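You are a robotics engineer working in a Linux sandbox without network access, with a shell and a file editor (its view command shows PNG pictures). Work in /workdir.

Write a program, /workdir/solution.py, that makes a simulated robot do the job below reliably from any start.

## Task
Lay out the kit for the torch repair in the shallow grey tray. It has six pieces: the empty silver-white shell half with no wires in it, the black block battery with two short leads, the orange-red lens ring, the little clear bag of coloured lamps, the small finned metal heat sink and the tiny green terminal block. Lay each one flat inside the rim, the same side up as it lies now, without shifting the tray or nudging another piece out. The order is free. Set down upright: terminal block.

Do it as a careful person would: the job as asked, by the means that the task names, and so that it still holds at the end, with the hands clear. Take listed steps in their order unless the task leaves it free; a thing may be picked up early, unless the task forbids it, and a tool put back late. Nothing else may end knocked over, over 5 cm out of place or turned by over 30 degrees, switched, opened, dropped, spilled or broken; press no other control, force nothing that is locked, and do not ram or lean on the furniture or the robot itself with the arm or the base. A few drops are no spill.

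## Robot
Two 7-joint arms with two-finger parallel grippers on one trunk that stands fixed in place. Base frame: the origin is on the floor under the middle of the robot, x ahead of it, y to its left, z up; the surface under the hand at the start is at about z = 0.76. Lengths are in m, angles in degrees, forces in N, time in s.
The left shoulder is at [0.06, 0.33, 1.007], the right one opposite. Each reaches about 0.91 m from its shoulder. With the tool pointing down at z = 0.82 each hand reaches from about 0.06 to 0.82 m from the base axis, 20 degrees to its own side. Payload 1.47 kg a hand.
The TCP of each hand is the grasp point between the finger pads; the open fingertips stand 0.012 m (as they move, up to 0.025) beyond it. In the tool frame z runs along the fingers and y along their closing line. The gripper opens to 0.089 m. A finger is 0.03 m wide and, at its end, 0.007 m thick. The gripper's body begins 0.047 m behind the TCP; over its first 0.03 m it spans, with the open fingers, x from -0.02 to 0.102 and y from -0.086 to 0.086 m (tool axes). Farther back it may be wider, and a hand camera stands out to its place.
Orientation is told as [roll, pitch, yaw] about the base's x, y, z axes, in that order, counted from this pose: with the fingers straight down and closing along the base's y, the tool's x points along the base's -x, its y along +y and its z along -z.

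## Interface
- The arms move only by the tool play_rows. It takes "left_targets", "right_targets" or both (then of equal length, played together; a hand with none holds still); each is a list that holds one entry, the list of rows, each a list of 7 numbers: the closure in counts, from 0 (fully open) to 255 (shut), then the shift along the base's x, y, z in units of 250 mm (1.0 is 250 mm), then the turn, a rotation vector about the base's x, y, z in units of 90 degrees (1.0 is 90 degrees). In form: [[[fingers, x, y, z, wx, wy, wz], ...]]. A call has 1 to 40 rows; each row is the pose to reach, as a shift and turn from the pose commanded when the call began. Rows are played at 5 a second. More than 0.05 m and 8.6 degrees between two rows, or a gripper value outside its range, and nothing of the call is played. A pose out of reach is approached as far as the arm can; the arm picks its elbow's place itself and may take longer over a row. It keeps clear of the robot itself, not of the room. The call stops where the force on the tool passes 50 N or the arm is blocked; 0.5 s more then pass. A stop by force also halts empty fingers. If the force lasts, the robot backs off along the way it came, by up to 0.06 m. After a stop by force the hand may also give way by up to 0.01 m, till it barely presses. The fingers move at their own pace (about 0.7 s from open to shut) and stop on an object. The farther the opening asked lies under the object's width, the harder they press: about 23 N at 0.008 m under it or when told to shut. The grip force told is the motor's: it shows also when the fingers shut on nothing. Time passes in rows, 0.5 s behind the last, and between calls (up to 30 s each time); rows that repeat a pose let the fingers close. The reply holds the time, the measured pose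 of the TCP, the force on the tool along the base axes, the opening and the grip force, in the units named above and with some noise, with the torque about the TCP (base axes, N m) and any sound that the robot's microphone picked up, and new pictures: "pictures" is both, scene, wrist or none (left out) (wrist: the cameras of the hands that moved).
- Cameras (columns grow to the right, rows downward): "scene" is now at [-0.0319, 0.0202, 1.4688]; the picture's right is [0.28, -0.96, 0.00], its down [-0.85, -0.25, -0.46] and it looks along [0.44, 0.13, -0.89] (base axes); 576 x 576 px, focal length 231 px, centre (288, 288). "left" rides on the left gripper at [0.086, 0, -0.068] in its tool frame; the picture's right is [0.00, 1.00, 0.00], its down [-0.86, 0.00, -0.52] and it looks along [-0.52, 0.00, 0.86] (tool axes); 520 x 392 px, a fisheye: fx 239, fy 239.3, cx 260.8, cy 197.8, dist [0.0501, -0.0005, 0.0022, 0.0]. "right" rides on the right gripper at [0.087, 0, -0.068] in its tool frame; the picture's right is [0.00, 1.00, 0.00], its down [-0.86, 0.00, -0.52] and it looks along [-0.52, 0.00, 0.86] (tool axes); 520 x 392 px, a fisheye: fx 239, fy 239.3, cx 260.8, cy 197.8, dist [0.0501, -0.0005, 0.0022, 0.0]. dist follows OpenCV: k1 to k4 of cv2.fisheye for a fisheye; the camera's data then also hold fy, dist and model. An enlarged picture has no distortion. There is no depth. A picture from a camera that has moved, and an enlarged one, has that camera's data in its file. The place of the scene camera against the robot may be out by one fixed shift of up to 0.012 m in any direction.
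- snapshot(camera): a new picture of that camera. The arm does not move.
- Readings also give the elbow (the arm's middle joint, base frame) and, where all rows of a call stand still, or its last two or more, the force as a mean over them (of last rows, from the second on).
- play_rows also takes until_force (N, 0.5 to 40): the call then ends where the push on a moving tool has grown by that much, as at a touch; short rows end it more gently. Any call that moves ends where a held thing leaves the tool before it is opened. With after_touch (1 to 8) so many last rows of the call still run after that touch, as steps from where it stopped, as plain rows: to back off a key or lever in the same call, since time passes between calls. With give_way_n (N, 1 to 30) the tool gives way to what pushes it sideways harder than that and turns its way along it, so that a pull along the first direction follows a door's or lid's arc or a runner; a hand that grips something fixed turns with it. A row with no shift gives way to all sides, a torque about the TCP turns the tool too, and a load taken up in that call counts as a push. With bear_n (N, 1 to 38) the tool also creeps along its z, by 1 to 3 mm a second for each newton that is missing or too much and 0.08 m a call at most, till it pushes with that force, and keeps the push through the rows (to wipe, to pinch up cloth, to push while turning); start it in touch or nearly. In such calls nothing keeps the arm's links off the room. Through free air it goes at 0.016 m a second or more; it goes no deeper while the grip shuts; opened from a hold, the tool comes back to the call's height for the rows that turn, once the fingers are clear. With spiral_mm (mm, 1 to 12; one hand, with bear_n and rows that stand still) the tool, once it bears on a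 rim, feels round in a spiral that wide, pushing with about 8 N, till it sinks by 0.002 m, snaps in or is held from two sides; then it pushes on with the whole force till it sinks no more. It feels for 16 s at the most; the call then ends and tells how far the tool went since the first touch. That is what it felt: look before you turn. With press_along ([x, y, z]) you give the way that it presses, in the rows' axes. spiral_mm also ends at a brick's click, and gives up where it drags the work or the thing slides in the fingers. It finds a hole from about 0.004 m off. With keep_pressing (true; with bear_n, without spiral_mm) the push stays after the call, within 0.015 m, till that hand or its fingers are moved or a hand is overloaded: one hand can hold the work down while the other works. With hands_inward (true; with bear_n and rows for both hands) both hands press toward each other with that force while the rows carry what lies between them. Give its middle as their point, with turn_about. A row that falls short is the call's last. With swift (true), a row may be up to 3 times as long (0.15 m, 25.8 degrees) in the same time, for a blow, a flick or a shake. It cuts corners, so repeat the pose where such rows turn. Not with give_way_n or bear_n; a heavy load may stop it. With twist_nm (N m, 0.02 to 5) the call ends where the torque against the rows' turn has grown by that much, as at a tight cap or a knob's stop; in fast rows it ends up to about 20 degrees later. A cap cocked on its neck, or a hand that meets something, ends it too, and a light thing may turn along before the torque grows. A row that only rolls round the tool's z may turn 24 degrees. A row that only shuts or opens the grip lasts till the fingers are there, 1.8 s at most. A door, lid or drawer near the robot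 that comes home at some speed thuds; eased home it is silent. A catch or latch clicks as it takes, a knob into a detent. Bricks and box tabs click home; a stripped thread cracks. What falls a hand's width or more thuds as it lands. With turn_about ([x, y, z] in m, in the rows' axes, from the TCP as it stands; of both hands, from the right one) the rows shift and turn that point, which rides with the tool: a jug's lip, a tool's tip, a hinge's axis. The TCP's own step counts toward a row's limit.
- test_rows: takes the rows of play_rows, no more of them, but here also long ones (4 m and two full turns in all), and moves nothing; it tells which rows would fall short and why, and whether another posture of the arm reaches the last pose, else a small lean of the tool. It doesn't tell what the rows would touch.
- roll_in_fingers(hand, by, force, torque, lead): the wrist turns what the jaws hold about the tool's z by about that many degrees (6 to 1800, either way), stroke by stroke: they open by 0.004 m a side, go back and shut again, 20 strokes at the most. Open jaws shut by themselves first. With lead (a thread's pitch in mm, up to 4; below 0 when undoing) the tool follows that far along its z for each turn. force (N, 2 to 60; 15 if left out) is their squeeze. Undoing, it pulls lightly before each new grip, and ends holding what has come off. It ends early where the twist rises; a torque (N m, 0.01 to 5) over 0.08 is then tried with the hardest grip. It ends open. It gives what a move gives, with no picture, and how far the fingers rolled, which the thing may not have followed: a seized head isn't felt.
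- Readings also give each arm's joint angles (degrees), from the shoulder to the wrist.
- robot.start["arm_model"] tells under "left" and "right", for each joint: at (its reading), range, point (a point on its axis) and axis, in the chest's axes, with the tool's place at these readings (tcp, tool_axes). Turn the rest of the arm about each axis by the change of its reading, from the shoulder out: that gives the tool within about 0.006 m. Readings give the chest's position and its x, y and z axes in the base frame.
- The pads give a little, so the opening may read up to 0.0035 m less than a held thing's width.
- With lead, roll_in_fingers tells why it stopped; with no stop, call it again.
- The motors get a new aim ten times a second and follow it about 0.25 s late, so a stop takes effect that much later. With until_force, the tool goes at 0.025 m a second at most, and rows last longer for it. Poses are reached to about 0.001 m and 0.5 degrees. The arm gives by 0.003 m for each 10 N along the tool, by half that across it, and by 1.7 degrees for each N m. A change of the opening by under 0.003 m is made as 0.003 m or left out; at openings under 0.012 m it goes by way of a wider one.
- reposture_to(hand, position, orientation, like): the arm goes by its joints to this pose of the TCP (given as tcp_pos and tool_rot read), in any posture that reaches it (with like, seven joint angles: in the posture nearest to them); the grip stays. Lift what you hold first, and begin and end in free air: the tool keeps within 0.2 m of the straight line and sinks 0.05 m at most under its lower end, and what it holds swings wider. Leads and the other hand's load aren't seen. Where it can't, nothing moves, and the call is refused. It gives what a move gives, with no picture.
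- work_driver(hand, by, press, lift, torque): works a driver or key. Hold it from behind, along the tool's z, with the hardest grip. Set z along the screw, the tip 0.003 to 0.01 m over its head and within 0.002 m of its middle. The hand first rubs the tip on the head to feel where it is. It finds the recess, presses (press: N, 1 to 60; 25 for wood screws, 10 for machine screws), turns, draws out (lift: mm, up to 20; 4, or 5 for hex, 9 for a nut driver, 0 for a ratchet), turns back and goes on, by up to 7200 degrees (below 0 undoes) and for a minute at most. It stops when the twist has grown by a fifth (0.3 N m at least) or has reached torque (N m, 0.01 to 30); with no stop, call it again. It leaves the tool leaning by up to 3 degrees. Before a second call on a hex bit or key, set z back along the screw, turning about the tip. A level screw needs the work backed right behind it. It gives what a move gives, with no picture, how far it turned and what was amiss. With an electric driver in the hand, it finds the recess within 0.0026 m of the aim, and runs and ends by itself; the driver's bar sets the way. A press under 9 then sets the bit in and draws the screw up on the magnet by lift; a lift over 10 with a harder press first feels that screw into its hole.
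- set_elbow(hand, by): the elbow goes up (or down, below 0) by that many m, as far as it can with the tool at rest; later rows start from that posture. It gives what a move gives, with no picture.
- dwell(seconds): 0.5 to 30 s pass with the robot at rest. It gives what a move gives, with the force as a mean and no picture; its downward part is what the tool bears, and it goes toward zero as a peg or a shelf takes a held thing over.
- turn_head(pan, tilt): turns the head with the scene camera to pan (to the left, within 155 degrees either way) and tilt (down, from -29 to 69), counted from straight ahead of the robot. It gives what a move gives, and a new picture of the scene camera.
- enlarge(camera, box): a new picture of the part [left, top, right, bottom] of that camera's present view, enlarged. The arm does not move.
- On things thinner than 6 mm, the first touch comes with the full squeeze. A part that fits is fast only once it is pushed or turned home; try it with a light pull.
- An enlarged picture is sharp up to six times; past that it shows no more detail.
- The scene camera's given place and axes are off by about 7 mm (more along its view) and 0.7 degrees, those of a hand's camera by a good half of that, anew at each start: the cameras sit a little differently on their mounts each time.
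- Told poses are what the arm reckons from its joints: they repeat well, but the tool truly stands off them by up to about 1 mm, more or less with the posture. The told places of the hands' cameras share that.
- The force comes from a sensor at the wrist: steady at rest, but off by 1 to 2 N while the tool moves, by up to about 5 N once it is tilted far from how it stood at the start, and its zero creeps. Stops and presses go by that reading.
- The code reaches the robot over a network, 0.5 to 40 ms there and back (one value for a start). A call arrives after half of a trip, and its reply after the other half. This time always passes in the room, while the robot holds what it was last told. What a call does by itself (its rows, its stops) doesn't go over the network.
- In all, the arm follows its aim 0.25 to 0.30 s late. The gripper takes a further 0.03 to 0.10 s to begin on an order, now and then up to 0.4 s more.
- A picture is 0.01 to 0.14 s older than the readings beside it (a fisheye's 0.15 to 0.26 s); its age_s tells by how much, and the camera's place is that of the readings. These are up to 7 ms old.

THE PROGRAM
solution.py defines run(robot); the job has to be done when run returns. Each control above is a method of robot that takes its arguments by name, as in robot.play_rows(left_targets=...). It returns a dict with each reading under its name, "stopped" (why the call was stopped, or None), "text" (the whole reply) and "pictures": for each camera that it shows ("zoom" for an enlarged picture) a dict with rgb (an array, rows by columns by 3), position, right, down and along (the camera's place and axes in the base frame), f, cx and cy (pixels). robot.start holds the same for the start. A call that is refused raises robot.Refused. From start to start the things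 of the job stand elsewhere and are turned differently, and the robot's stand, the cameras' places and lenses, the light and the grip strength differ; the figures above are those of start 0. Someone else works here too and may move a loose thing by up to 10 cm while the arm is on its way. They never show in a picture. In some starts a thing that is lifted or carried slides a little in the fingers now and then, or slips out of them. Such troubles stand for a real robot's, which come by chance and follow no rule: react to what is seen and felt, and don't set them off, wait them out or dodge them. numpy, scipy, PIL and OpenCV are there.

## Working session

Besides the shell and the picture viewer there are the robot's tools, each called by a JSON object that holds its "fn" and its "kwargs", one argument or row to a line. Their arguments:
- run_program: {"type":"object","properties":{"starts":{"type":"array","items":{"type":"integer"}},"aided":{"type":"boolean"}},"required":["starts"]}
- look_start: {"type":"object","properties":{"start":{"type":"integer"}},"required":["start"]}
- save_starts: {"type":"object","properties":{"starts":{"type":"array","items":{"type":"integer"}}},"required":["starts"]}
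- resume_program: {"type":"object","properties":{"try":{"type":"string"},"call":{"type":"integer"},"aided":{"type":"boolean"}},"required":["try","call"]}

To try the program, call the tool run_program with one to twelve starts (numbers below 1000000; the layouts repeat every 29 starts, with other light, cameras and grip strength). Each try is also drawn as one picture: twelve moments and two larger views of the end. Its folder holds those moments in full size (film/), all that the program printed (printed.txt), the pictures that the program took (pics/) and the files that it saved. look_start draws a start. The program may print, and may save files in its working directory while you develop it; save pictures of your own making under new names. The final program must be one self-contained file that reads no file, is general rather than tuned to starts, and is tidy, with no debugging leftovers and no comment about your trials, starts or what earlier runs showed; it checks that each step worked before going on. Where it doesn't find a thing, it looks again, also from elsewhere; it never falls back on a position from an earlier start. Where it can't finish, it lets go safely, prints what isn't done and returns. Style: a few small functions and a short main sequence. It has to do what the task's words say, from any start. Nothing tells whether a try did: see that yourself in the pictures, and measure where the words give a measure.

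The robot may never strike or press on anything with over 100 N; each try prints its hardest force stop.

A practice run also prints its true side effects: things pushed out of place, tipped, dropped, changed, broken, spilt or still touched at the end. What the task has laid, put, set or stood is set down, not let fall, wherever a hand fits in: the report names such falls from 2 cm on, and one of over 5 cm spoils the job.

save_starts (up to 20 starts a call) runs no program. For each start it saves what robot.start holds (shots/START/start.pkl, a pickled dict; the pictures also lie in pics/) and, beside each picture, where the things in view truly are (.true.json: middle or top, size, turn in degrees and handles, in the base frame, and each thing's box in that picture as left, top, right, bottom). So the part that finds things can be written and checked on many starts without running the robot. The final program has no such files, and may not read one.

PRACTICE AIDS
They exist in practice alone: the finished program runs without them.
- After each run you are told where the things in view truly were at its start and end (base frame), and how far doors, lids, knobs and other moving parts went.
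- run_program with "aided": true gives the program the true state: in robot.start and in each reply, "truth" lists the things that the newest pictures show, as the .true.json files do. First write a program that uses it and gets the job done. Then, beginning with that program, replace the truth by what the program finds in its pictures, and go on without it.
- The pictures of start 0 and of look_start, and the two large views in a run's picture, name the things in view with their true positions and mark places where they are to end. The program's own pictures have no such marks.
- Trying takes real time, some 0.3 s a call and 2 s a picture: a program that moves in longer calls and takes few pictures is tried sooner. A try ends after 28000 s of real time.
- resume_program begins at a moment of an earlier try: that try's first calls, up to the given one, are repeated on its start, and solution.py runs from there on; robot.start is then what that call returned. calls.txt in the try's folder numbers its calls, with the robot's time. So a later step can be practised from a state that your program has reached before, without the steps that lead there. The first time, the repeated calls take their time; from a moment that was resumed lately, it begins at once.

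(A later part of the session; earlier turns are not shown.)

```bash
cd /workdir && cat lay.py; cat runs/009_start2/printed.txt | cut -c1-260 | head -120
```

```text
import numpy as np, itertools
from scipy.optimize import minimize
# rects (cx,cy,hx,hy) in grasp frame: x along the pads, y closing
def sym(r): return r+[(-a,-b,c,d) for a,b,c,d in r]
IT={'shell':(sym([(0,0,57.5,19.5),(47,0,10.5,27.7)]),39),'ring':([(0,0,25,10),(0,0,10,25),(0,0,22,15),(0,0,15,22),(0,0,18.5,18.5)],50),
'bag':([(0,0,26,17)],34),'battery':(sym([(0,0,21,11),(29,2,8,3),(24,16,4,14)]),22),'sink':([(0,0,10,11)],22),'terminal':([(0,0,10,5)],10)}
def place(rs,p,o):
    a=np.array(rs,float)
    if o: a=np.stack([-a[:,1],a[:,0],a[:,3],a[:,2]],1)
    a[:,:2]+=p; return a
def gaps(a,b):
    d=np.abs(a[:,None,:2]-b[None,:,:2])-a[:,None,2:]-b[None,:,2:]
    return np.where((d>0).all(-1),np.hypot(d[...,0],d[...,1]),d.max(-1)).min()
def cons(x,os,order):
    out=[];done=[]
    for k,n in enumerate(order):
        rs,w=IT[n]; p=x[2*k:2*k+2]; a=place(rs,p,os[k]); f=place([(0,0,15+(6 if n=='ring' else 0),w/2+3.5+10.5)],p,os[k])
        out+=list(([95,70]-np.abs(a[:,:2])-a[:,2:]).min(0))+list(([96.5,71.5]-np.abs(f[:,:2])-f[:,2:]).min(0))
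        for b in done: out+=[gaps(a,b)+1,gaps(f,b)+1]
        done.append(a)
    return np.array(out)
rng=np.random.default_rng(0); R=[]
import time; t=time.time()
while time.time()-t<240:
    order=['shell']+list(rng.permutation(['ring','bag','battery']))+['sink','terminal']
    if rng.random()<.4: order=list(rng.permutation(['shell','ring','bag','battery','sink']))+['terminal']
    os=rng.integers(0,2,6); x0=np.r_[(rng.uniform(-1,1,(6,2))*[70,45]).ravel(),-20]
    r=minimize(lambda x:-x[-1],x0,jac=lambda x:np.r_[np.zeros(12),-1],constraints={'type':'ineq','fun':lambda x:cons(x,os,order)-x[-1]},method='SLSQP',options=dict(maxiter=40))
    R.append((cons(r.x,os,order).min(),order,os,r.x))
print(len(R))
for m,order,os,x in sorted(R,key=lambda r:-r[0])[:7]: print('%.1f'%m,[(str(n),int(o),round(x[2*k]),round(x[2*k+1])) for k,(n,o) in enumerate(zip(order,os))])
    left rise [ 0.3747  0.1123  1.067  -0.1     0.    ] err [0.     0.0001 0.0001 0.1    0.    ] w 0.0889 0.0 [0.0, 0.0, 0.0] [60.8, -20.5, -21.6, 119.4, -7.5, 79.8, -138.4] el 1.2987 0.8  []
   park left [  0.3003   0.6      1.0504 150.       0.4   ] [-45.7, -23.0, -2.3, 125.7, -0.6, 77.2, -77.8] 3.5 None
    right rise [ 0.4938 -0.3457  0.9631 -0.1     0.    ] err [-0.      0.      0.0001  0.      0.    ] w 0.0889 0.1 [-0.2, 0.1, -0.1] [83.4, -32.8, -73.9, 122.7, -33.5, 70.9, -155.3] el 1.2613 4.3  []
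   park right [   0.2998   -0.5998    1.0496 -150.        0.    ] [-45.2, -22.9, -2.6, 125.7, -1.0, 77.3, -77.5] 7.5 None
upper torch shell
  TRUTH upper torch shell [0.374, 0.442, 0.771] -165.0 0 [0.76, 0.783] in tray [0.0594 0.3937] tray [0.363, 0.044, 0.764] 7.0
    left hover [  0.3793   0.4414   0.8324 195.       0.    ] err [-0.0002 -0.0005 -0.0005  0.1    -0.4   ] w 0.0889 0.0 [0.0, -0.1, 0.4] [-41.4, -12.2, 23.0, 153.8, 7.6, 38.0, -9.7] el 1.3039 11.3  []
    left near:upper torch shell [  0.3793   0.4414   0.8135 195.       0.    ] err [0.0004 0.0001 0.0003 0.1    0.2   ] w 0.0529 0.1 [0.2, 0.4, 0.3] [-41.6, -9.0, 23.2, 155.1, 6.7, 33.3, -9.1] el 1.3039 12.1  []
    left down [  0.3793   0.4414   0.7795 195.       0.    ] err [ 0.0002  0.0004  0.0032  0.     -0.3   ] w 0.0529 0.0 [-0.2, 0.1, 0.8] [-42.4, -2.3, 23.5, 155.6, 1.9, 26.8, -5.6] el 1.3021 14.7 stopped in row 9 (left hand): the force on the tool changed by a
    left back [  0.3793   0.4414   0.7856 195.       0.    ] err [-0.0011  0.0001 -0.0002  0.1     0.2   ] w 0.0529 0.1 [0.0, 0.0, 0.3] [-42.3, -3.3, 23.4, 156.2, 3.2, 26.7, -6.7] el 1.302 15.4  []
    left shut:upper torch shell [  0.3782   0.4415   0.7854 195.1      0.2   ] err [ 0.0002  0.0001  0.0002 -0.4     0.    ] w 0.0389 27.3 [0.0, 0.1, 0.1] [-42.2, -3.4, 23.4, 156.2, 2.8, 26.7, -6.7] el 1.3019 16.7  []
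  TRUTH upper torch shell [0.375, 0.439, 0.772] -165.0 0 [0.76, 0.783] in tray [0.06   0.3906] tray [0.363, 0.044, 0.764] 7.0
    left lift:upper torch shell [  0.3793   0.4414   0.8324 195.       0.    ] err [ 0.0002 -0.0009  0.0003  0.1    -0.1   ] w 0.0389 27.8 [0.0, 0.2, -0.2] [-40.4, -12.4, 22.2, 154.0, 7.2, 37.8, -9.2] el 1.304 18.0  []
  TRUTH upper torch shell [0.376, 0.437, 0.819] -164.0 0 [0.807, 0.831] in tray [0.0608 0.3885] tray [0.363, 0.044, 0.764] 7.0
    left carry [  0.329    0.0746   0.8324 187.       0.    ] err [ 0.0001  0.0009 -0.0004  0.      0.    ] w 0.0389 27.3 [0.1, 0.3, 0.0] [-14.4, -10.3, 58.8, 147.8, 14.6, 38.2, 39.3] el 1.2999 21.4  []
  TRUTH upper torch shell [0.325, 0.073, 0.818] -172.0 0 [0.807, 0.83] in tray [-0.0342  0.0334] tray [0.363, 0.044, 0.772] 7.0
    left set [  0.329    0.0746   0.7844 187.       0.    ] err [ 0.0001 -0.0001  0.0046 -0.1     0.1   ] w 0.0389 27.0 [-0.4, 0.1, 1.6] [-18.6, 3.8, 61.2, 149.2, -7.3, 29.2, 55.9] el 1.2981 24.4 stopped in row 12 (left hand): the force on the tool changed by 
    left open [  0.3291   0.0745   0.789  186.9      0.1   ] err [0.     0.0001 0.     0.1    0.    ] w 0.0475 0.1 [0.0, -0.2, 0.2] [-18.5, 3.8, 61.2, 149.2, -7.3, 29.2, 55.9] el 1.2981 25.2  []
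    left up [  0.3291   0.0746   0.824  187.       0.1   ] err [-0.0003 -0.0002 -0.      0.      0.1   ] w 0.0479 0.0 [-0.1, 0.1, 0.1] [-16.4, -8.2, 61.0, 148.0, 11.8, 36.5, 41.8] el 1.3008 26.3  []
    left up [  0.3288   0.0744   0.844  187.       0.2   ] err [ 0.      0.0005  0.0003  0.     -0.2   ] w 0.0889 0.1 [-0.2, 0.1, -0.1] [-13.3, -13.2, 57.4, 147.1, 17.4, 41.1, 37.3] el 1.2991 27.6  []
  TRUTH upper torch shell [0.325, 0.072, 0.775] -173.0 0 [0.764, 0.787] in tray [-0.0344  0.0314] tray [0.363, 0.045, 0.772] 7.0
lens ring
  TRUTH lens ring [0.73, -0.013, 0.765] -90.0 0 [0.76, 0.771] in tray [ 0.3572 -0.1023] tray [0.363, 0.045, 0.772] 7.0
    left rise [  0.3288   0.0749   0.95   187.       0.    ] err [-0.0003 -0.0004 -0.0005  0.      0.2   ] w 0.0889 0.1 [0.2, 0.4, -0.2] [-8.7, -27.3, 47.3, 137.4, 21.9, 63.6, 32.1] el 1.2839 28.7  []
   park left [  0.2996   0.6004   1.0501 150.2      0.2   ] [-44.8, -22.9, -3.1, 125.7, -1.0, 77.3, -77.2] 31.7 None
    right hover [   0.7324   -0.0118    0.834  -154.6796   14.7329] err [ 0.0003  0.0002  0.0011 -0.2204  0.0671] w 0.0889 0.0 [0.4, 0.3, -0.2] [16.9, 54.4, 14.3, 62.9, -14.6, 49.4, 6.9] el 1.136 39.0  []
    right near:lens ring [   0.7331   -0.0115    0.8024 -154.6796   14.7329] err [-0.0006 -0.0003 -0.0015 -0.1204  0.0671] w 0.0641 0.1 [0.2, 0.4, -0.4] [17.1, 57.1, 13.7, 63.8, -15.1, 45.8, 7.2] el 1.1231 40.2  []
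    right down [   0.7331   -0.0115    0.7804 -154.6796   14.7329] err [ 0.0004 -0.0001  0.0035 -0.0204 -0.1329] w 0.0641 0.4 [0.1, 0.4, 0.1] [17.6, 59.1, 13.1, 63.0, -15.5, 44.8, 7.4] el 1.1139 42.2 stopped in row 6 (right hand): the force on the tool changed
    right back [   0.7324   -0.0118    0.7875 -154.6796   14.7329] err [ 0.0001 -0.0007 -0.0003  0.2796 -0.0329] w 0.0641 0.0 [0.2, 0.4, -0.7] [17.1, 58.4, 13.5, 63.8, -15.3, 44.6, 6.8] el 1.1172 43.0  []
    right shut:lens ring [   0.7325   -0.0125    0.7872 -154.4      14.7   ] err [-0.0003  0.0003  0.0003  0.      0.    ] w 0.0504 27.7 [0.1, 0.4, -0.2] [17.2, 58.3, 13.5, 63.9, -15.3, 44.6, 6.9] el 1.1172 44.2  []
  TRUTH lens ring [0.729, -0.013, 0.766] -90.0 0 [0.76, 0.771] in tray [ 0.3562 -0.1022] tray [0.363, 0.045, 0.764] 7.0
    right lift:lens ring [   0.7325   -0.0118    0.834  -154.6796   14.7329] err [-0.0002  0.      0.0002 -0.2204  0.0671] w 0.0504 27.5 [0.3, 0.4, -0.5] [17.2, 54.4, 13.9, 63.0, -14.4, 49.2, 6.9] el 1.1359 45.6  []
  TRUTH lens ring [0.73, -0.012, 0.812] -90.0 0 [0.807, 0.818] in tray [ 0.3573 -0.1013] tray [0.363, 0.045, 0.764] 7.0
    right carry [  0.3151   0.0086   0.834  -83.      14.7329] err [-0.0003 -0.0004 -0.0002  0.1    -0.1329] w 0.0504 27.5 [0.0, -0.1, -0.2] [-11.7, -1.2, 62.4, 145.3, 25.9, 27.5, -68.6] el 1.3001 49.5  []
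  TRUTH lens ring [0.315, 0.006, 0.813] -18.0 0 [0.807, 0.818] in tray [-0.0524 -0.0329] tray [0.363, 0.045, 0.772] 7.0
    right set [  0.3151   0.0086   0.786  -83.      14.7329] err [ 0.0002  0.0012  0.0048  0.1    -0.1329] w 0.0504 26.9 [-0.2, -0.1, 0.5] [-6.8, 12.0, 55.4, 147.0, 4.6, 16.7, -54.2] el 1.2871 52.6 stopped in row 12 (right hand): the force on the tool changed 
    right open [  0.3153   0.0098   0.7908 -82.9     14.6   ] err [-0.0001 -0.0001 -0.0001  0.      0.    ] w 0.0598 0.1 [0.1, 0.0, -0.3] [-6.8, 12.0, 55.4, 147.0, 4.6, 16.7, -54.2] el 1.2871 53.5  []
    right up [  0.3152   0.0097   0.8257 -82.9     14.6   ] err [ 0.0011 -0.0002  0.0001 -0.1     0.1   ] w 0.0598 0.0 [0.0, -0.1, -0.3] [-16.2, 2.0, 66.7, 145.7, 21.2, 24.6, -65.3] el 1.299 54.6  []
    right up [  0.3163   0.0095   0.8458 -83.      14.7   ] err [-0.0006  0.0001  0.0004  0.      0.    ] w 0.0886 0.1 [0.0, 0.0, -0.2] [-16.0, -5.4, 66.6, 144.3, 30.9, 31.0, -71.7] el 1.301 55.9  []
  TRUTH lens ring [0.315, 0.007, 0.769] -19.0 0 [0.764, 0.775] in tray [-0.0523 -0.0319] tray [0.363, 0.045, 0.772] 7.0
    right tray [  0.363   0.045   0.95  -83.      0.   ] err [ 0.     -0.0005 -0.0004  0.1    -0.1   ] w 0.0886 0.0 [0.0, 0.0, -0.3] [-18.5, 10.7, 72.9, 115.6, -11.4, 62.0, -37.5] el 1.292 57.2  []
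small parts bag
  TRUTH small parts bag [0.413, -0.353, 0.766] 105.0 0 [0.76, 0.772] in tray [ 0.0011 -0.4011] tray [0.363, 0.045, 0.772] 7.0
    right hover [   0.413    -0.353     0.8328 -165.        0.    ] err [ 0.0001  0.0003  0.0003 -0.3     0.1   ] w 0.0886 0.0 [0.4, 0.2, 0.1] [-49.8, -12.5, 47.2, 150.8, 15.0, 38.6, -29.8] el 1.301 61.0  []
    right near:small parts bag [   0.413    -0.353     0.8033 -165.        0.    ] err [ 0.      0.     -0.0004  0.2    -0.1   ] w 0.0482 0.1 [0.0, 0.2, -0.1] [-52.5, -5.4, 50.0, 152.4, 7.4, 31.3, -24.3] el 1.3019 62.2  []
    right down [   0.413    -0.353     0.7803 -165.        0.    ] err [ 0.     -0.0003  0.0028  0.2     0.1   ] w 0.0482 0.2 [-0.2, 0.4, 1.6] [-53.7, 0.2, 49.9, 152.9, 0.0, 26.9, -19.1] el 1.3002 64.3 stopped in row 6 (right hand): the force on the tool chang
    right back [   0.413    -0.353     0.7857 -165.        0.    ] err [-0.0003  0.0006 -0.0001 -0.3     0.1   ] w 0.0482 0.0 [0.0, 0.0, -0.1] [-53.5, -0.7, 50.0, 152.9, 1.3, 27.4, -19.4] el 1.2999 65.0  []
    right shut:small parts bag [   0.4127   -0.3524    0.7856 -165.3       0.1   ] err [0.0001 0.0001 0.0002 0.     0.    ] w 0.0299 9.8 [0.0, 0.0, 0.4] [-53.5, -0.7, 50.0, 152.9, 1.4, 27.5, -19.4] el 1.2999 65.7  []
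  TRUTH small parts bag [0.413, -0.352, 0.766] 105.0 0 [0.76, 0.772] in tray [ 0.0012 -0.4001] tray [0.363, 0.045, 0.764] 7.0
    right lift:small parts bag [   0.413    -0.353     0.8211 -165.       -0.    ] err [ 0.0007 -0.0002 -0.      0.3     0.    ] w 0.0299 10.6 [-0.1, 0.1, -0.3] [-50.1, -9.7, 47.8, 151.5, 11.7, 35.5, -27.5] el 1.302 67.0  []
  TRUTH small parts bag [0.414, -0.353, 0.801] 105.0 0 [0.795, 0.808] in tray [ 0.0021 -0.4012] tray [0.363, 0.045, 0.764] 7.0
    right carry [  0.4266   0.0196   0.8211 -83.       0.    ] err [-0.0003 -0.0005 -0.0003 -0.1    -0.2   ] w 0.0299 10.9 [0.1, -0.4, -0.3] [-8.6, 31.8, 56.5, 117.1, -35.0, 50.1, -29.1] el 1.2409 70.6  []
  TRUTH small parts bag [0.426, 0.019, 0.801] -173.0 0 [0.794, 0.807] in tray [ 0.0594 -0.0335] tray [0.363, 0.045, 0.772] 7.0
    right set [  0.4266   0.0196   0.7851 -83.       0.    ] err [-0.0003 -0.0005  0.0048 -0.1     0.3   ] w 0.0299 10.5 [0.1, -0.2, 0.6] [-6.1, 34.6, 52.6, 118.2, -38.8, 45.8, -26.7] el 1.23 73.1 stopped in row 9 (right hand): the force on the tool changed by
    right open [  0.4263   0.0191   0.7899 -83.1      0.3   ] err [-0.0001  0.0008  0.0001  0.      0.    ] w 0.0389 0.1 [-0.1, 0.1, -0.1] [-5.9, 34.7, 52.6, 118.1, -38.9, 45.8, -26.7] el 1.2298 74.3  []
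    right up [  0.4262   0.0199   0.825  -83.1      0.3   ] err [-0.0006 -0.0004 -0.0002  0.      0.1   ] w 0.0389 0.0 [0.1, 0.2, -0.5] [-9.2, 31.0, 56.9, 117.5, -33.8, 49.7, -29.9] el 1.243 75.5  []
    right up [  0.4256   0.0195   0.8448 -83.1      0.4   ] err [ 0.0006  0.0005  0.0005  0.     -0.1   ] w 0.0886 0.1 [0.1, 0.1, 0.0] [-10.8, 28.6, 59.1, 117.0, -31.4, 51.5, -31.3] el 1.251 76.7  []
  TRUTH small parts bag [0.426, 0.02, 0.77] -173.0 0 [0.764, 0.776] in tray [ 0.0595 -0.0325] tray [0.363, 0.045, 0.772] 7.0
torch battery
  TRUTH torch battery [0.322, -0.154, 0.77] -146.0 0 [0.76, 0.78] in tray [-0.0649 -0.1925] tray [0.363, 0.045, 0.772] 7.0
    right hover [   0.3233   -0.1417    0.8335 -146.        0.    ] err [-0.0005 -0.0004 -0.0004  0.     -0.3   ] w 0.0886 0.0 [-0.3, 0.1, -0.5] [-23.3, -28.2, 62.2, 154.8, 35.7, 45.5, -25.1] el 1.2772 79.7  []
    right near:torch battery [   0.3233   -0.1417    0.8127 -146.        0.    ] err [ 0.0004  0.0002 -0.0001  0.      0.2   ] w 0.0353 0.1 [-0.1, 0.2, -0.3] [-26.1, -23.3, 66.2, 156.1, 35.4, 39.2, -24.6] el 1.2841 81.0  []
    right down [   0.3233   -0.1417    0.7817 -146.        0.    ] err [ 0.001  -0.0006  0.0029  0.      0.1   ] w 0.0353 0.7 [-0.1, -0.5, 1.1] [-34.9, -16.2, 75.9, 157.2, 32.4, 30.7, -22.1] el 1.292 83.3 stopped in row 8 (right hand): the force on the tool ch
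    right back [   0.3233   -0.1417    0.7863 -146.        0.    ] err [-0.0011  0.0005 -0.0005  0.1    -0.1   ] w 0.0353 0.0 [0.0, 0.2, -0.1] [-34.1, -17.1, 75.8, 157.1, 32.5, 31.5, -21.5] el 1.291 84.1  []
    right shut:torch battery [   0.3222   -0.1412    0.7858 -145.9      -0.1   ] err [-0.0001 -0.0003 -0.0001  0.      0.2   ] w 0.022 27.7 [0.1, 0.0, 0.1] [-33.6, -16.9, 75.1, 157.3, 33.0, 31.3, -22.2] el 1.2911 85.3  []
  TRUTH torch battery [0.321, -0.153, 0.77] -146.0 0 [0.76, 0.78] in tray [-0.0658 -0.1914] tray [0.363, 0.045, 0.772] 7.0
    right lift:torch battery [   0.3233   -0.1417    0.8214 -146.       -0.    ] err [ 0.0006  0.0006  0.0011  0.1    -0.3   ] w 0.022 27.6 [-0.1, 0.4, -0.7] [-25.1, -25.4, 64.6, 155.1, 35.0, 42.4, -24.4] el 1.2811 86.5  []
  TRUTH torch battery [0.323, -0.153, 0.807] -146.0 0 [0.796, 0.817] in tray [-0.0638 -0.1916] tray [0.363, 0.045, 0.772] 7.0
    right carry [  0.3747   0.0152   0.8214 -83.       0.    ] err [-0.0006  0.0006 -0.0007  0.1     0.    ] w 0.022 26.7 [0.3, 0.1, -0.4] [-79.0, -21.0, 125.6, 127.1, 25.3, 43.4, -67.7] el 1.27 88.8  []
  TRUTH torch battery [0.384, 0.01, 0.805] -83.0 0 [0.795, 0.815] in tray [ 0.0166 -0.0373] tray [0.363, 0.045, 0.772] 7.0
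    right set [  0.3747   0.0152   0.7854 -83.       0.    ] err [ 0.0005 -0.0001  0.0041 -0.1     0.1   ] w 0.022 27.4 [-0.1, 0.0, 0.2] [-82.6, -25.6, 129.8, 127.4, 31.3, 40.0, -71.7] el 1.2569 91.4 stopped in row 9 (right hand): the force on the tool changed
    right open [  0.3752   0.0151   0.7895 -83.1      0.1   ] err [ 0.0002 -0.0011 -0.0001  0.      0.    ] w 0.031 0.0 [-0.1, 0.1, 0.0] [-82.5, -25.5, 129.7, 127.6, 31.3, 39.9, -71.8] el 1.257 92.6  []
    right up [  0.3754   0.014    0.8244 -83.1      0.1   ] err [-0.0002 -0.0003  0.0002  0.     -0.1   ] w 0.031 0.1 [0.1, -0.2, -0.1] [-77.1, -20.6, 123.6, 127.6, 25.0, 43.1, -67.4] el 1.2712 93.7  []
    right up [  0.3752   0.0137   0.8446 -83.1      0.    ] err [-0.0003  0.0005  0.0002 -0.1     0.2   ] w 0.0886 0.0 [0.0, 0.2, -0.2] [-74.7, -17.9, 120.6, 126.8, 21.8, 45.8, -65.3] el 1.2781 95.0  []
  TRUTH torch battery [0.385, 0.009, 0.774] -83.0 0 [0.764, 0.784] in tray [ 0.0174 -0.0384] tray [0.363, 0.045, 0.772] 7.0
used heat sink
  TRUTH used heat sink [0.326, -0.394, 0.766] -42.0 0 [0.76, 0.773] in tray [-0.0902 -0.4312] tray [0.363, 0.045, 0.772] 7.0
    right hover [   0.326    -0.394     0.8334 -132.        0.    ] err [-0.0005  0.0002 -0.0004 -0.1     0.    ] w 0.0886 0.1 [-0.1, 0.4, -0.2] [-137.7, 47.0, 118.3, 162.4, -50.0, 57.1, -24.3] el 1.225 99.0  []
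    right near:used heat sink [   0.326    -0.394     0.8057 -132.        0.    ] err [0.0003 0.0001 0.     0.     0.1   ] w 0.0364 0.1 [-0.1, 0.3, -0.3] [-134.8, 42.2, 111.6, 163.6, -54.3, 50.0, -22.8] el 1.237 100.3  []
    right down [   0.326    -0.394     0.7817 -132.        0.    ] err [ 0.0001 -0.0003  0.0028  0.     -0.2   ] w 0.0364 0.1 [-0.2, -0.1, 0.6] [-130.8, 37.4, 105.5, 163.9, -57.6, 44.3, -21.1] el 1.2479 102.4 stopped in row 7 (right hand): the force on the too
    right back [   0.326    -0.394     0.7863 -132.        0.    ] err [ 0.      0.     -0.0003  0.      0.1   ] w 0.0364 0.0 [-0.1, 0.0, -0.2] [-131.2, 38.1, 105.7, 163.9, -57.2, 44.7, -21.6] el 1.2462 103.2  []
    right shut:used heat sink [   0.326   -0.394    0.786 -132.       0.1  ] err [0.     0.0001 0.     0.     0.    ] w 0.022 19.0 [-0.1, 0.1, -0.2] [-131.2, 38.1, 105.7, 163.9, -57.2, 44.7, -21.6] el 1.2462 103.9  []
  TRUTH used heat sink [0.326, -0.394, 0.767] -42.0 0 [0.76, 0.773] in tray [-0.0902 -0.4312] tray [0.363, 0.045, 0.764] 7.0
    right lift:used heat sink [   0.326    -0.394     0.8214 -132.       -0.    ] err [ 0.     -0.0001  0.0004  0.      0.1   ] w 0.022 27.6 [0.1, 0.0, -0.4] [-136.4, 45.8, 115.3, 162.9, -52.4, 54.7, -23.4] el 1.2269 105.0  []
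  TRUTH used heat sink [0.325, -0.394, 0.802] -42.0 0 [0.796, 0.809] in tray [-0.0912 -0.4311] tray [0.363, 0.045, 0.764] 7.0
    right carry [  0.4187   0.1002   0.8214 -83.       0.    ] err [-0.0008  0.0002  0.0001  0.1     0.3   ] w 0.022 27.3 [0.3, 0.5, -0.2] [0.3, 45.8, 60.9, 103.4, -46.8, 59.5, -17.5] el 1.193 111.0  []
  TRUTH used heat sink [0.417, 0.1, 0.802] 7.0 1 [0.795, 0.808] in tray [0.0603 0.048 ] tray [0.363, 0.045, 0.772] 7.0
    right set [  0.4187   0.1002   0.7854 -83.       0.    ] err [ 0.0003  0.      0.005   0.1    -0.2   ] w 0.022 27.3 [-0.1, 0.2, 0.4] [2.5, 48.6, 57.5, 102.9, -48.7, 57.5, -16.9] el 1.1801 113.7 stopped in row 10 (right hand): the force on the tool changed 
    right open [  0.419    0.1002   0.7904 -82.9     -0.2   ] err [-0.     -0.     -0.0002  0.      0.    ] w 0.031 0.0 [-0.1, 0.3, -0.1] [2.6, 48.6, 57.5, 103.0, -48.7, 57.5, -16.9] el 1.1801 114.4  []
    right up [  0.419    0.1002   0.8252 -82.9     -0.2   ] err [-0.0001 -0.0006  0.0007  0.      0.    ] w 0.031 0.2 [0.0, 0.2, -0.2] [0.8, 45.2, 60.4, 102.6, -45.2, 60.6, -18.6] el 1.1949 115.5  []
    right up [  0.4189   0.0996   0.8459 -82.9     -0.2   ] err [-0.0001  0.0001 -0.0012  0.      0.    ] w 0.0886 0.0 [0.2, 0.0, 0.0] [0.0, 43.5, 61.9, 102.1, -43.4, 62.2, -19.5] el 1.203 116.3  []
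  TRUTH used heat sink [0.419, 0.1, 0.77] 7.0 0 [0.764, 0.777] in tray [0.0623 0.0478] tray [0.363, 0.045, 0.772] 7.0
terminal block
  TRUTH terminal block [0.283, -0.39, 0.766] 159.0 0 [0.76, 0.773] in tray [-0.1324 -0.422 ] tray [0.363, 0.045, 0.772] 7.0
    right hover [   0.283    -0.39      0.8334 -201.        0.    ] err [-0.0007  0.0005  0.0009  0.2    -0.2   ] w 0.0886 0.0 [0.2, 0.1, -0.1] [-151.4, 54.4, 127.7, 170.3, -47.4, 60.8, 40.5] el 1.204 121.0  []
    right near:terminal block [   0.283    -0.39      0.8064 -201.        0.    ] err [ 0.001  -0.0005 -0.0003  0.      0.2   ] w 0.0245 0.0 [0.1, 0.2, -0.2] [-128.6, 99.7, 102.2, 167.9, -80.3, 102.0, 60.2] el 0.969 123.3  []
    right down [   0.283    -0.39      0.7824 -201.       -0.    ] err [ 0.0013 -0.0007  0.023   0.      0.2   ] w 0.0245 0.0 [0.1, 0.1, 0.0] [-128.7, 99.7, 101.9, 167.9, -80.6, 101.9, 60.2] el 0.9677 124.1  []
    right back [   0.283    -0.39      0.8064 -201.        0.    ] err [-0.0007  0.0006  0.0004  0.      0.2   ] w 0.0245 0.1 [0.1, 0.2, -0.1] [-128.9, 99.7, 102.4, 168.2, -80.1, 102.0, 60.3] el 0.9691 124.8  []
    right shut:terminal block [   0.2823   -0.3894    0.8068 -201.        0.2   ] err [0.0002 0.     0.0001 0.     0.    ] w 0.0029 0.2 [0.1, 0.1, 0.0] [-128.3, 101.6, 102.2, 168.1, -80.6, 103.8, 60.6] el 0.9591 125.5  []
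  TRUTH terminal block [0.283, -0.39, 0.766] 159.0 0 [0.76, 0.773] in tray [-0.1324 -0.422 ] tray [0.363, 0.045, 0.764] 7.0
    right lift:terminal block [   0.283   -0.39     0.821 -201.       0.   ] err [ 0.     -0.0003  0.0004  0.      0.1   ] w 0.0029 0.1 [0.0, 0.2, -0.1] [-128.2, 98.3, 106.5, 167.1, -75.6, 101.4, 60.2] el 0.979 126.5  []
  TRUTH terminal block [0.283, -0.39, 0.766] 159.0 0 [0.76, 0.773] in tray [-0.1324 -0.422 ] tray [0.363, 0.045, 0.764] 7.0
    right carry [   0.4228    0.0665    0.821  -263.        0.    ] err [ 0.0006 -0.0003  0.0005 -0.3    -0.1   ] w 0.0029 0.1 [0.5, -0.1, 0.3] [-14.9, 75.8, 89.1, 105.5, -76.3, 85.4, 173.1] el 1.078 132.9  []
  TRUTH terminal block [0.283, -0.39, 0.766] 159.0 0 [0.76, 0.773] in tray [-0.1324 -0.422 ] tray [0.363, 0.045, 0.772] 7.0
    right set [   0.4228    0.0665    0.785  -263.        0.    ] err [-0.0008  0.0003  0.0041  0.1     0.    ] w 0.0029 0.0 [-0.1, 0.0, 0.3] [-14.6, 77.8, 85.9, 106.6, -79.6, 82.8, 173.8] el 1.0652 135.6 stopped in row 10 (right hand): the force on the tool c
    right open [   0.422     0.0668    0.7891 -262.9       0.    ] err [0.     0.0001 0.0004 0.     0.    ] w 0.0115 0.1 [0.0, -0.4, 2.7] [-14.6, 77.8, 86.0, 106.5, -79.6, 82.8, 173.7] el 1.0652 137.1  []
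    right up [   0.422     0.0669    0.8245 -262.9       0.    ] err [-0.0007  0.0007 -0.0004  0.      0.    ] w 0.0115 0.1 [0.0, 0.1, 0.3] [-14.7, 74.9, 88.8, 105.5, -75.4, 84.9, 172.8] el 1.0818 138.2  []
    right up [   0.4213    0.0676    0.8441 -262.9       0.    ] err [ 0.0006 -0.0002 -0.0005  0.     -0.1   ] w 0.0886 0.1 [-0.1, 0.2, -0.1] [-14.9, 74.1, 91.1, 105.1, -74.5, 86.8, 172.8] el 1.088 139.4  []
  TRUTH terminal block [0.283, -0.39, 0.766] 159.0 0 [0.76, 0.773] in tray [-0.1293 -0.4214] tray [0.36, 0.044, 0.772] 7.0
    right tray [   0.36     0.044    0.95  -262.9      0.   ] err [-0.0004 -0.      0.0002  0.     -0.1   ] w 0.0889 0.0 [-0.1, 0.4, -0.1] [-22.5, 60.5, 102.1, 111.9, -58.6, 89.1, 175.3] el 1.161 140.8  []
    right rise [   0.3596    0.044     0.9502 -262.9      -0.1   ] err [ 0.0001  0.0007 -0.0002  0.1     0.    ] w 0.0889 0.1 [0.0, 0.3, 0.2] [-22.7, 58.8, 101.1, 111.6, -56.7, 87.8, 174.2] el 1.168 141.6  []
   park right [   0.2998   -0.6004    1.0494 -150.2      -0.1   ] [-44.8, -22.9, -2.9, 125.8, -1.3, 77.2, -77.0] 147.2 None
  TRUTH upper torch shell [0.323, 0.072, 0.775] -172.0 0 [0.764, 0.787] in tray [-0.0333  0.0323] tray [0.36, 0.044, 0.764] 7.0
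  TRUTH lens ring [0.313, 0.007, 0.769] -18.0 0 [0.764, 0.775] in tray [-0.0512 -0.031 ] tray [0.36, 0.044, 0.764] 7.0
  TRUTH small parts bag [0.424, 0.02, 0.77] -173.0 0 [0.764, 0.776] in tray [ 0.0606 -0.0316] tray [0.36, 0.044, 0.764] 7.0
  TRUTH torch battery [0.383, 0.009, 0.774] -83.0 0 [0.764, 0.784] in tray [ 0.0186 -0.0375] tray [0.36, 0.044, 0.764] 7.0
  TRUTH used heat sink [0.416, 0.1, 0.77] 7.0 0 [0.764, 0.777] in tray [0.0624 0.0488] tray [0.36, 0.044, 0.764] 7.0
  TRUTH terminal block [0.283, -0.39, 0.766] 159.0 0 [0.76, 0.773] in tray [-0.1293 -0.4214] tray [0.36, 0.044, 0.764] 7.0
-
-
```

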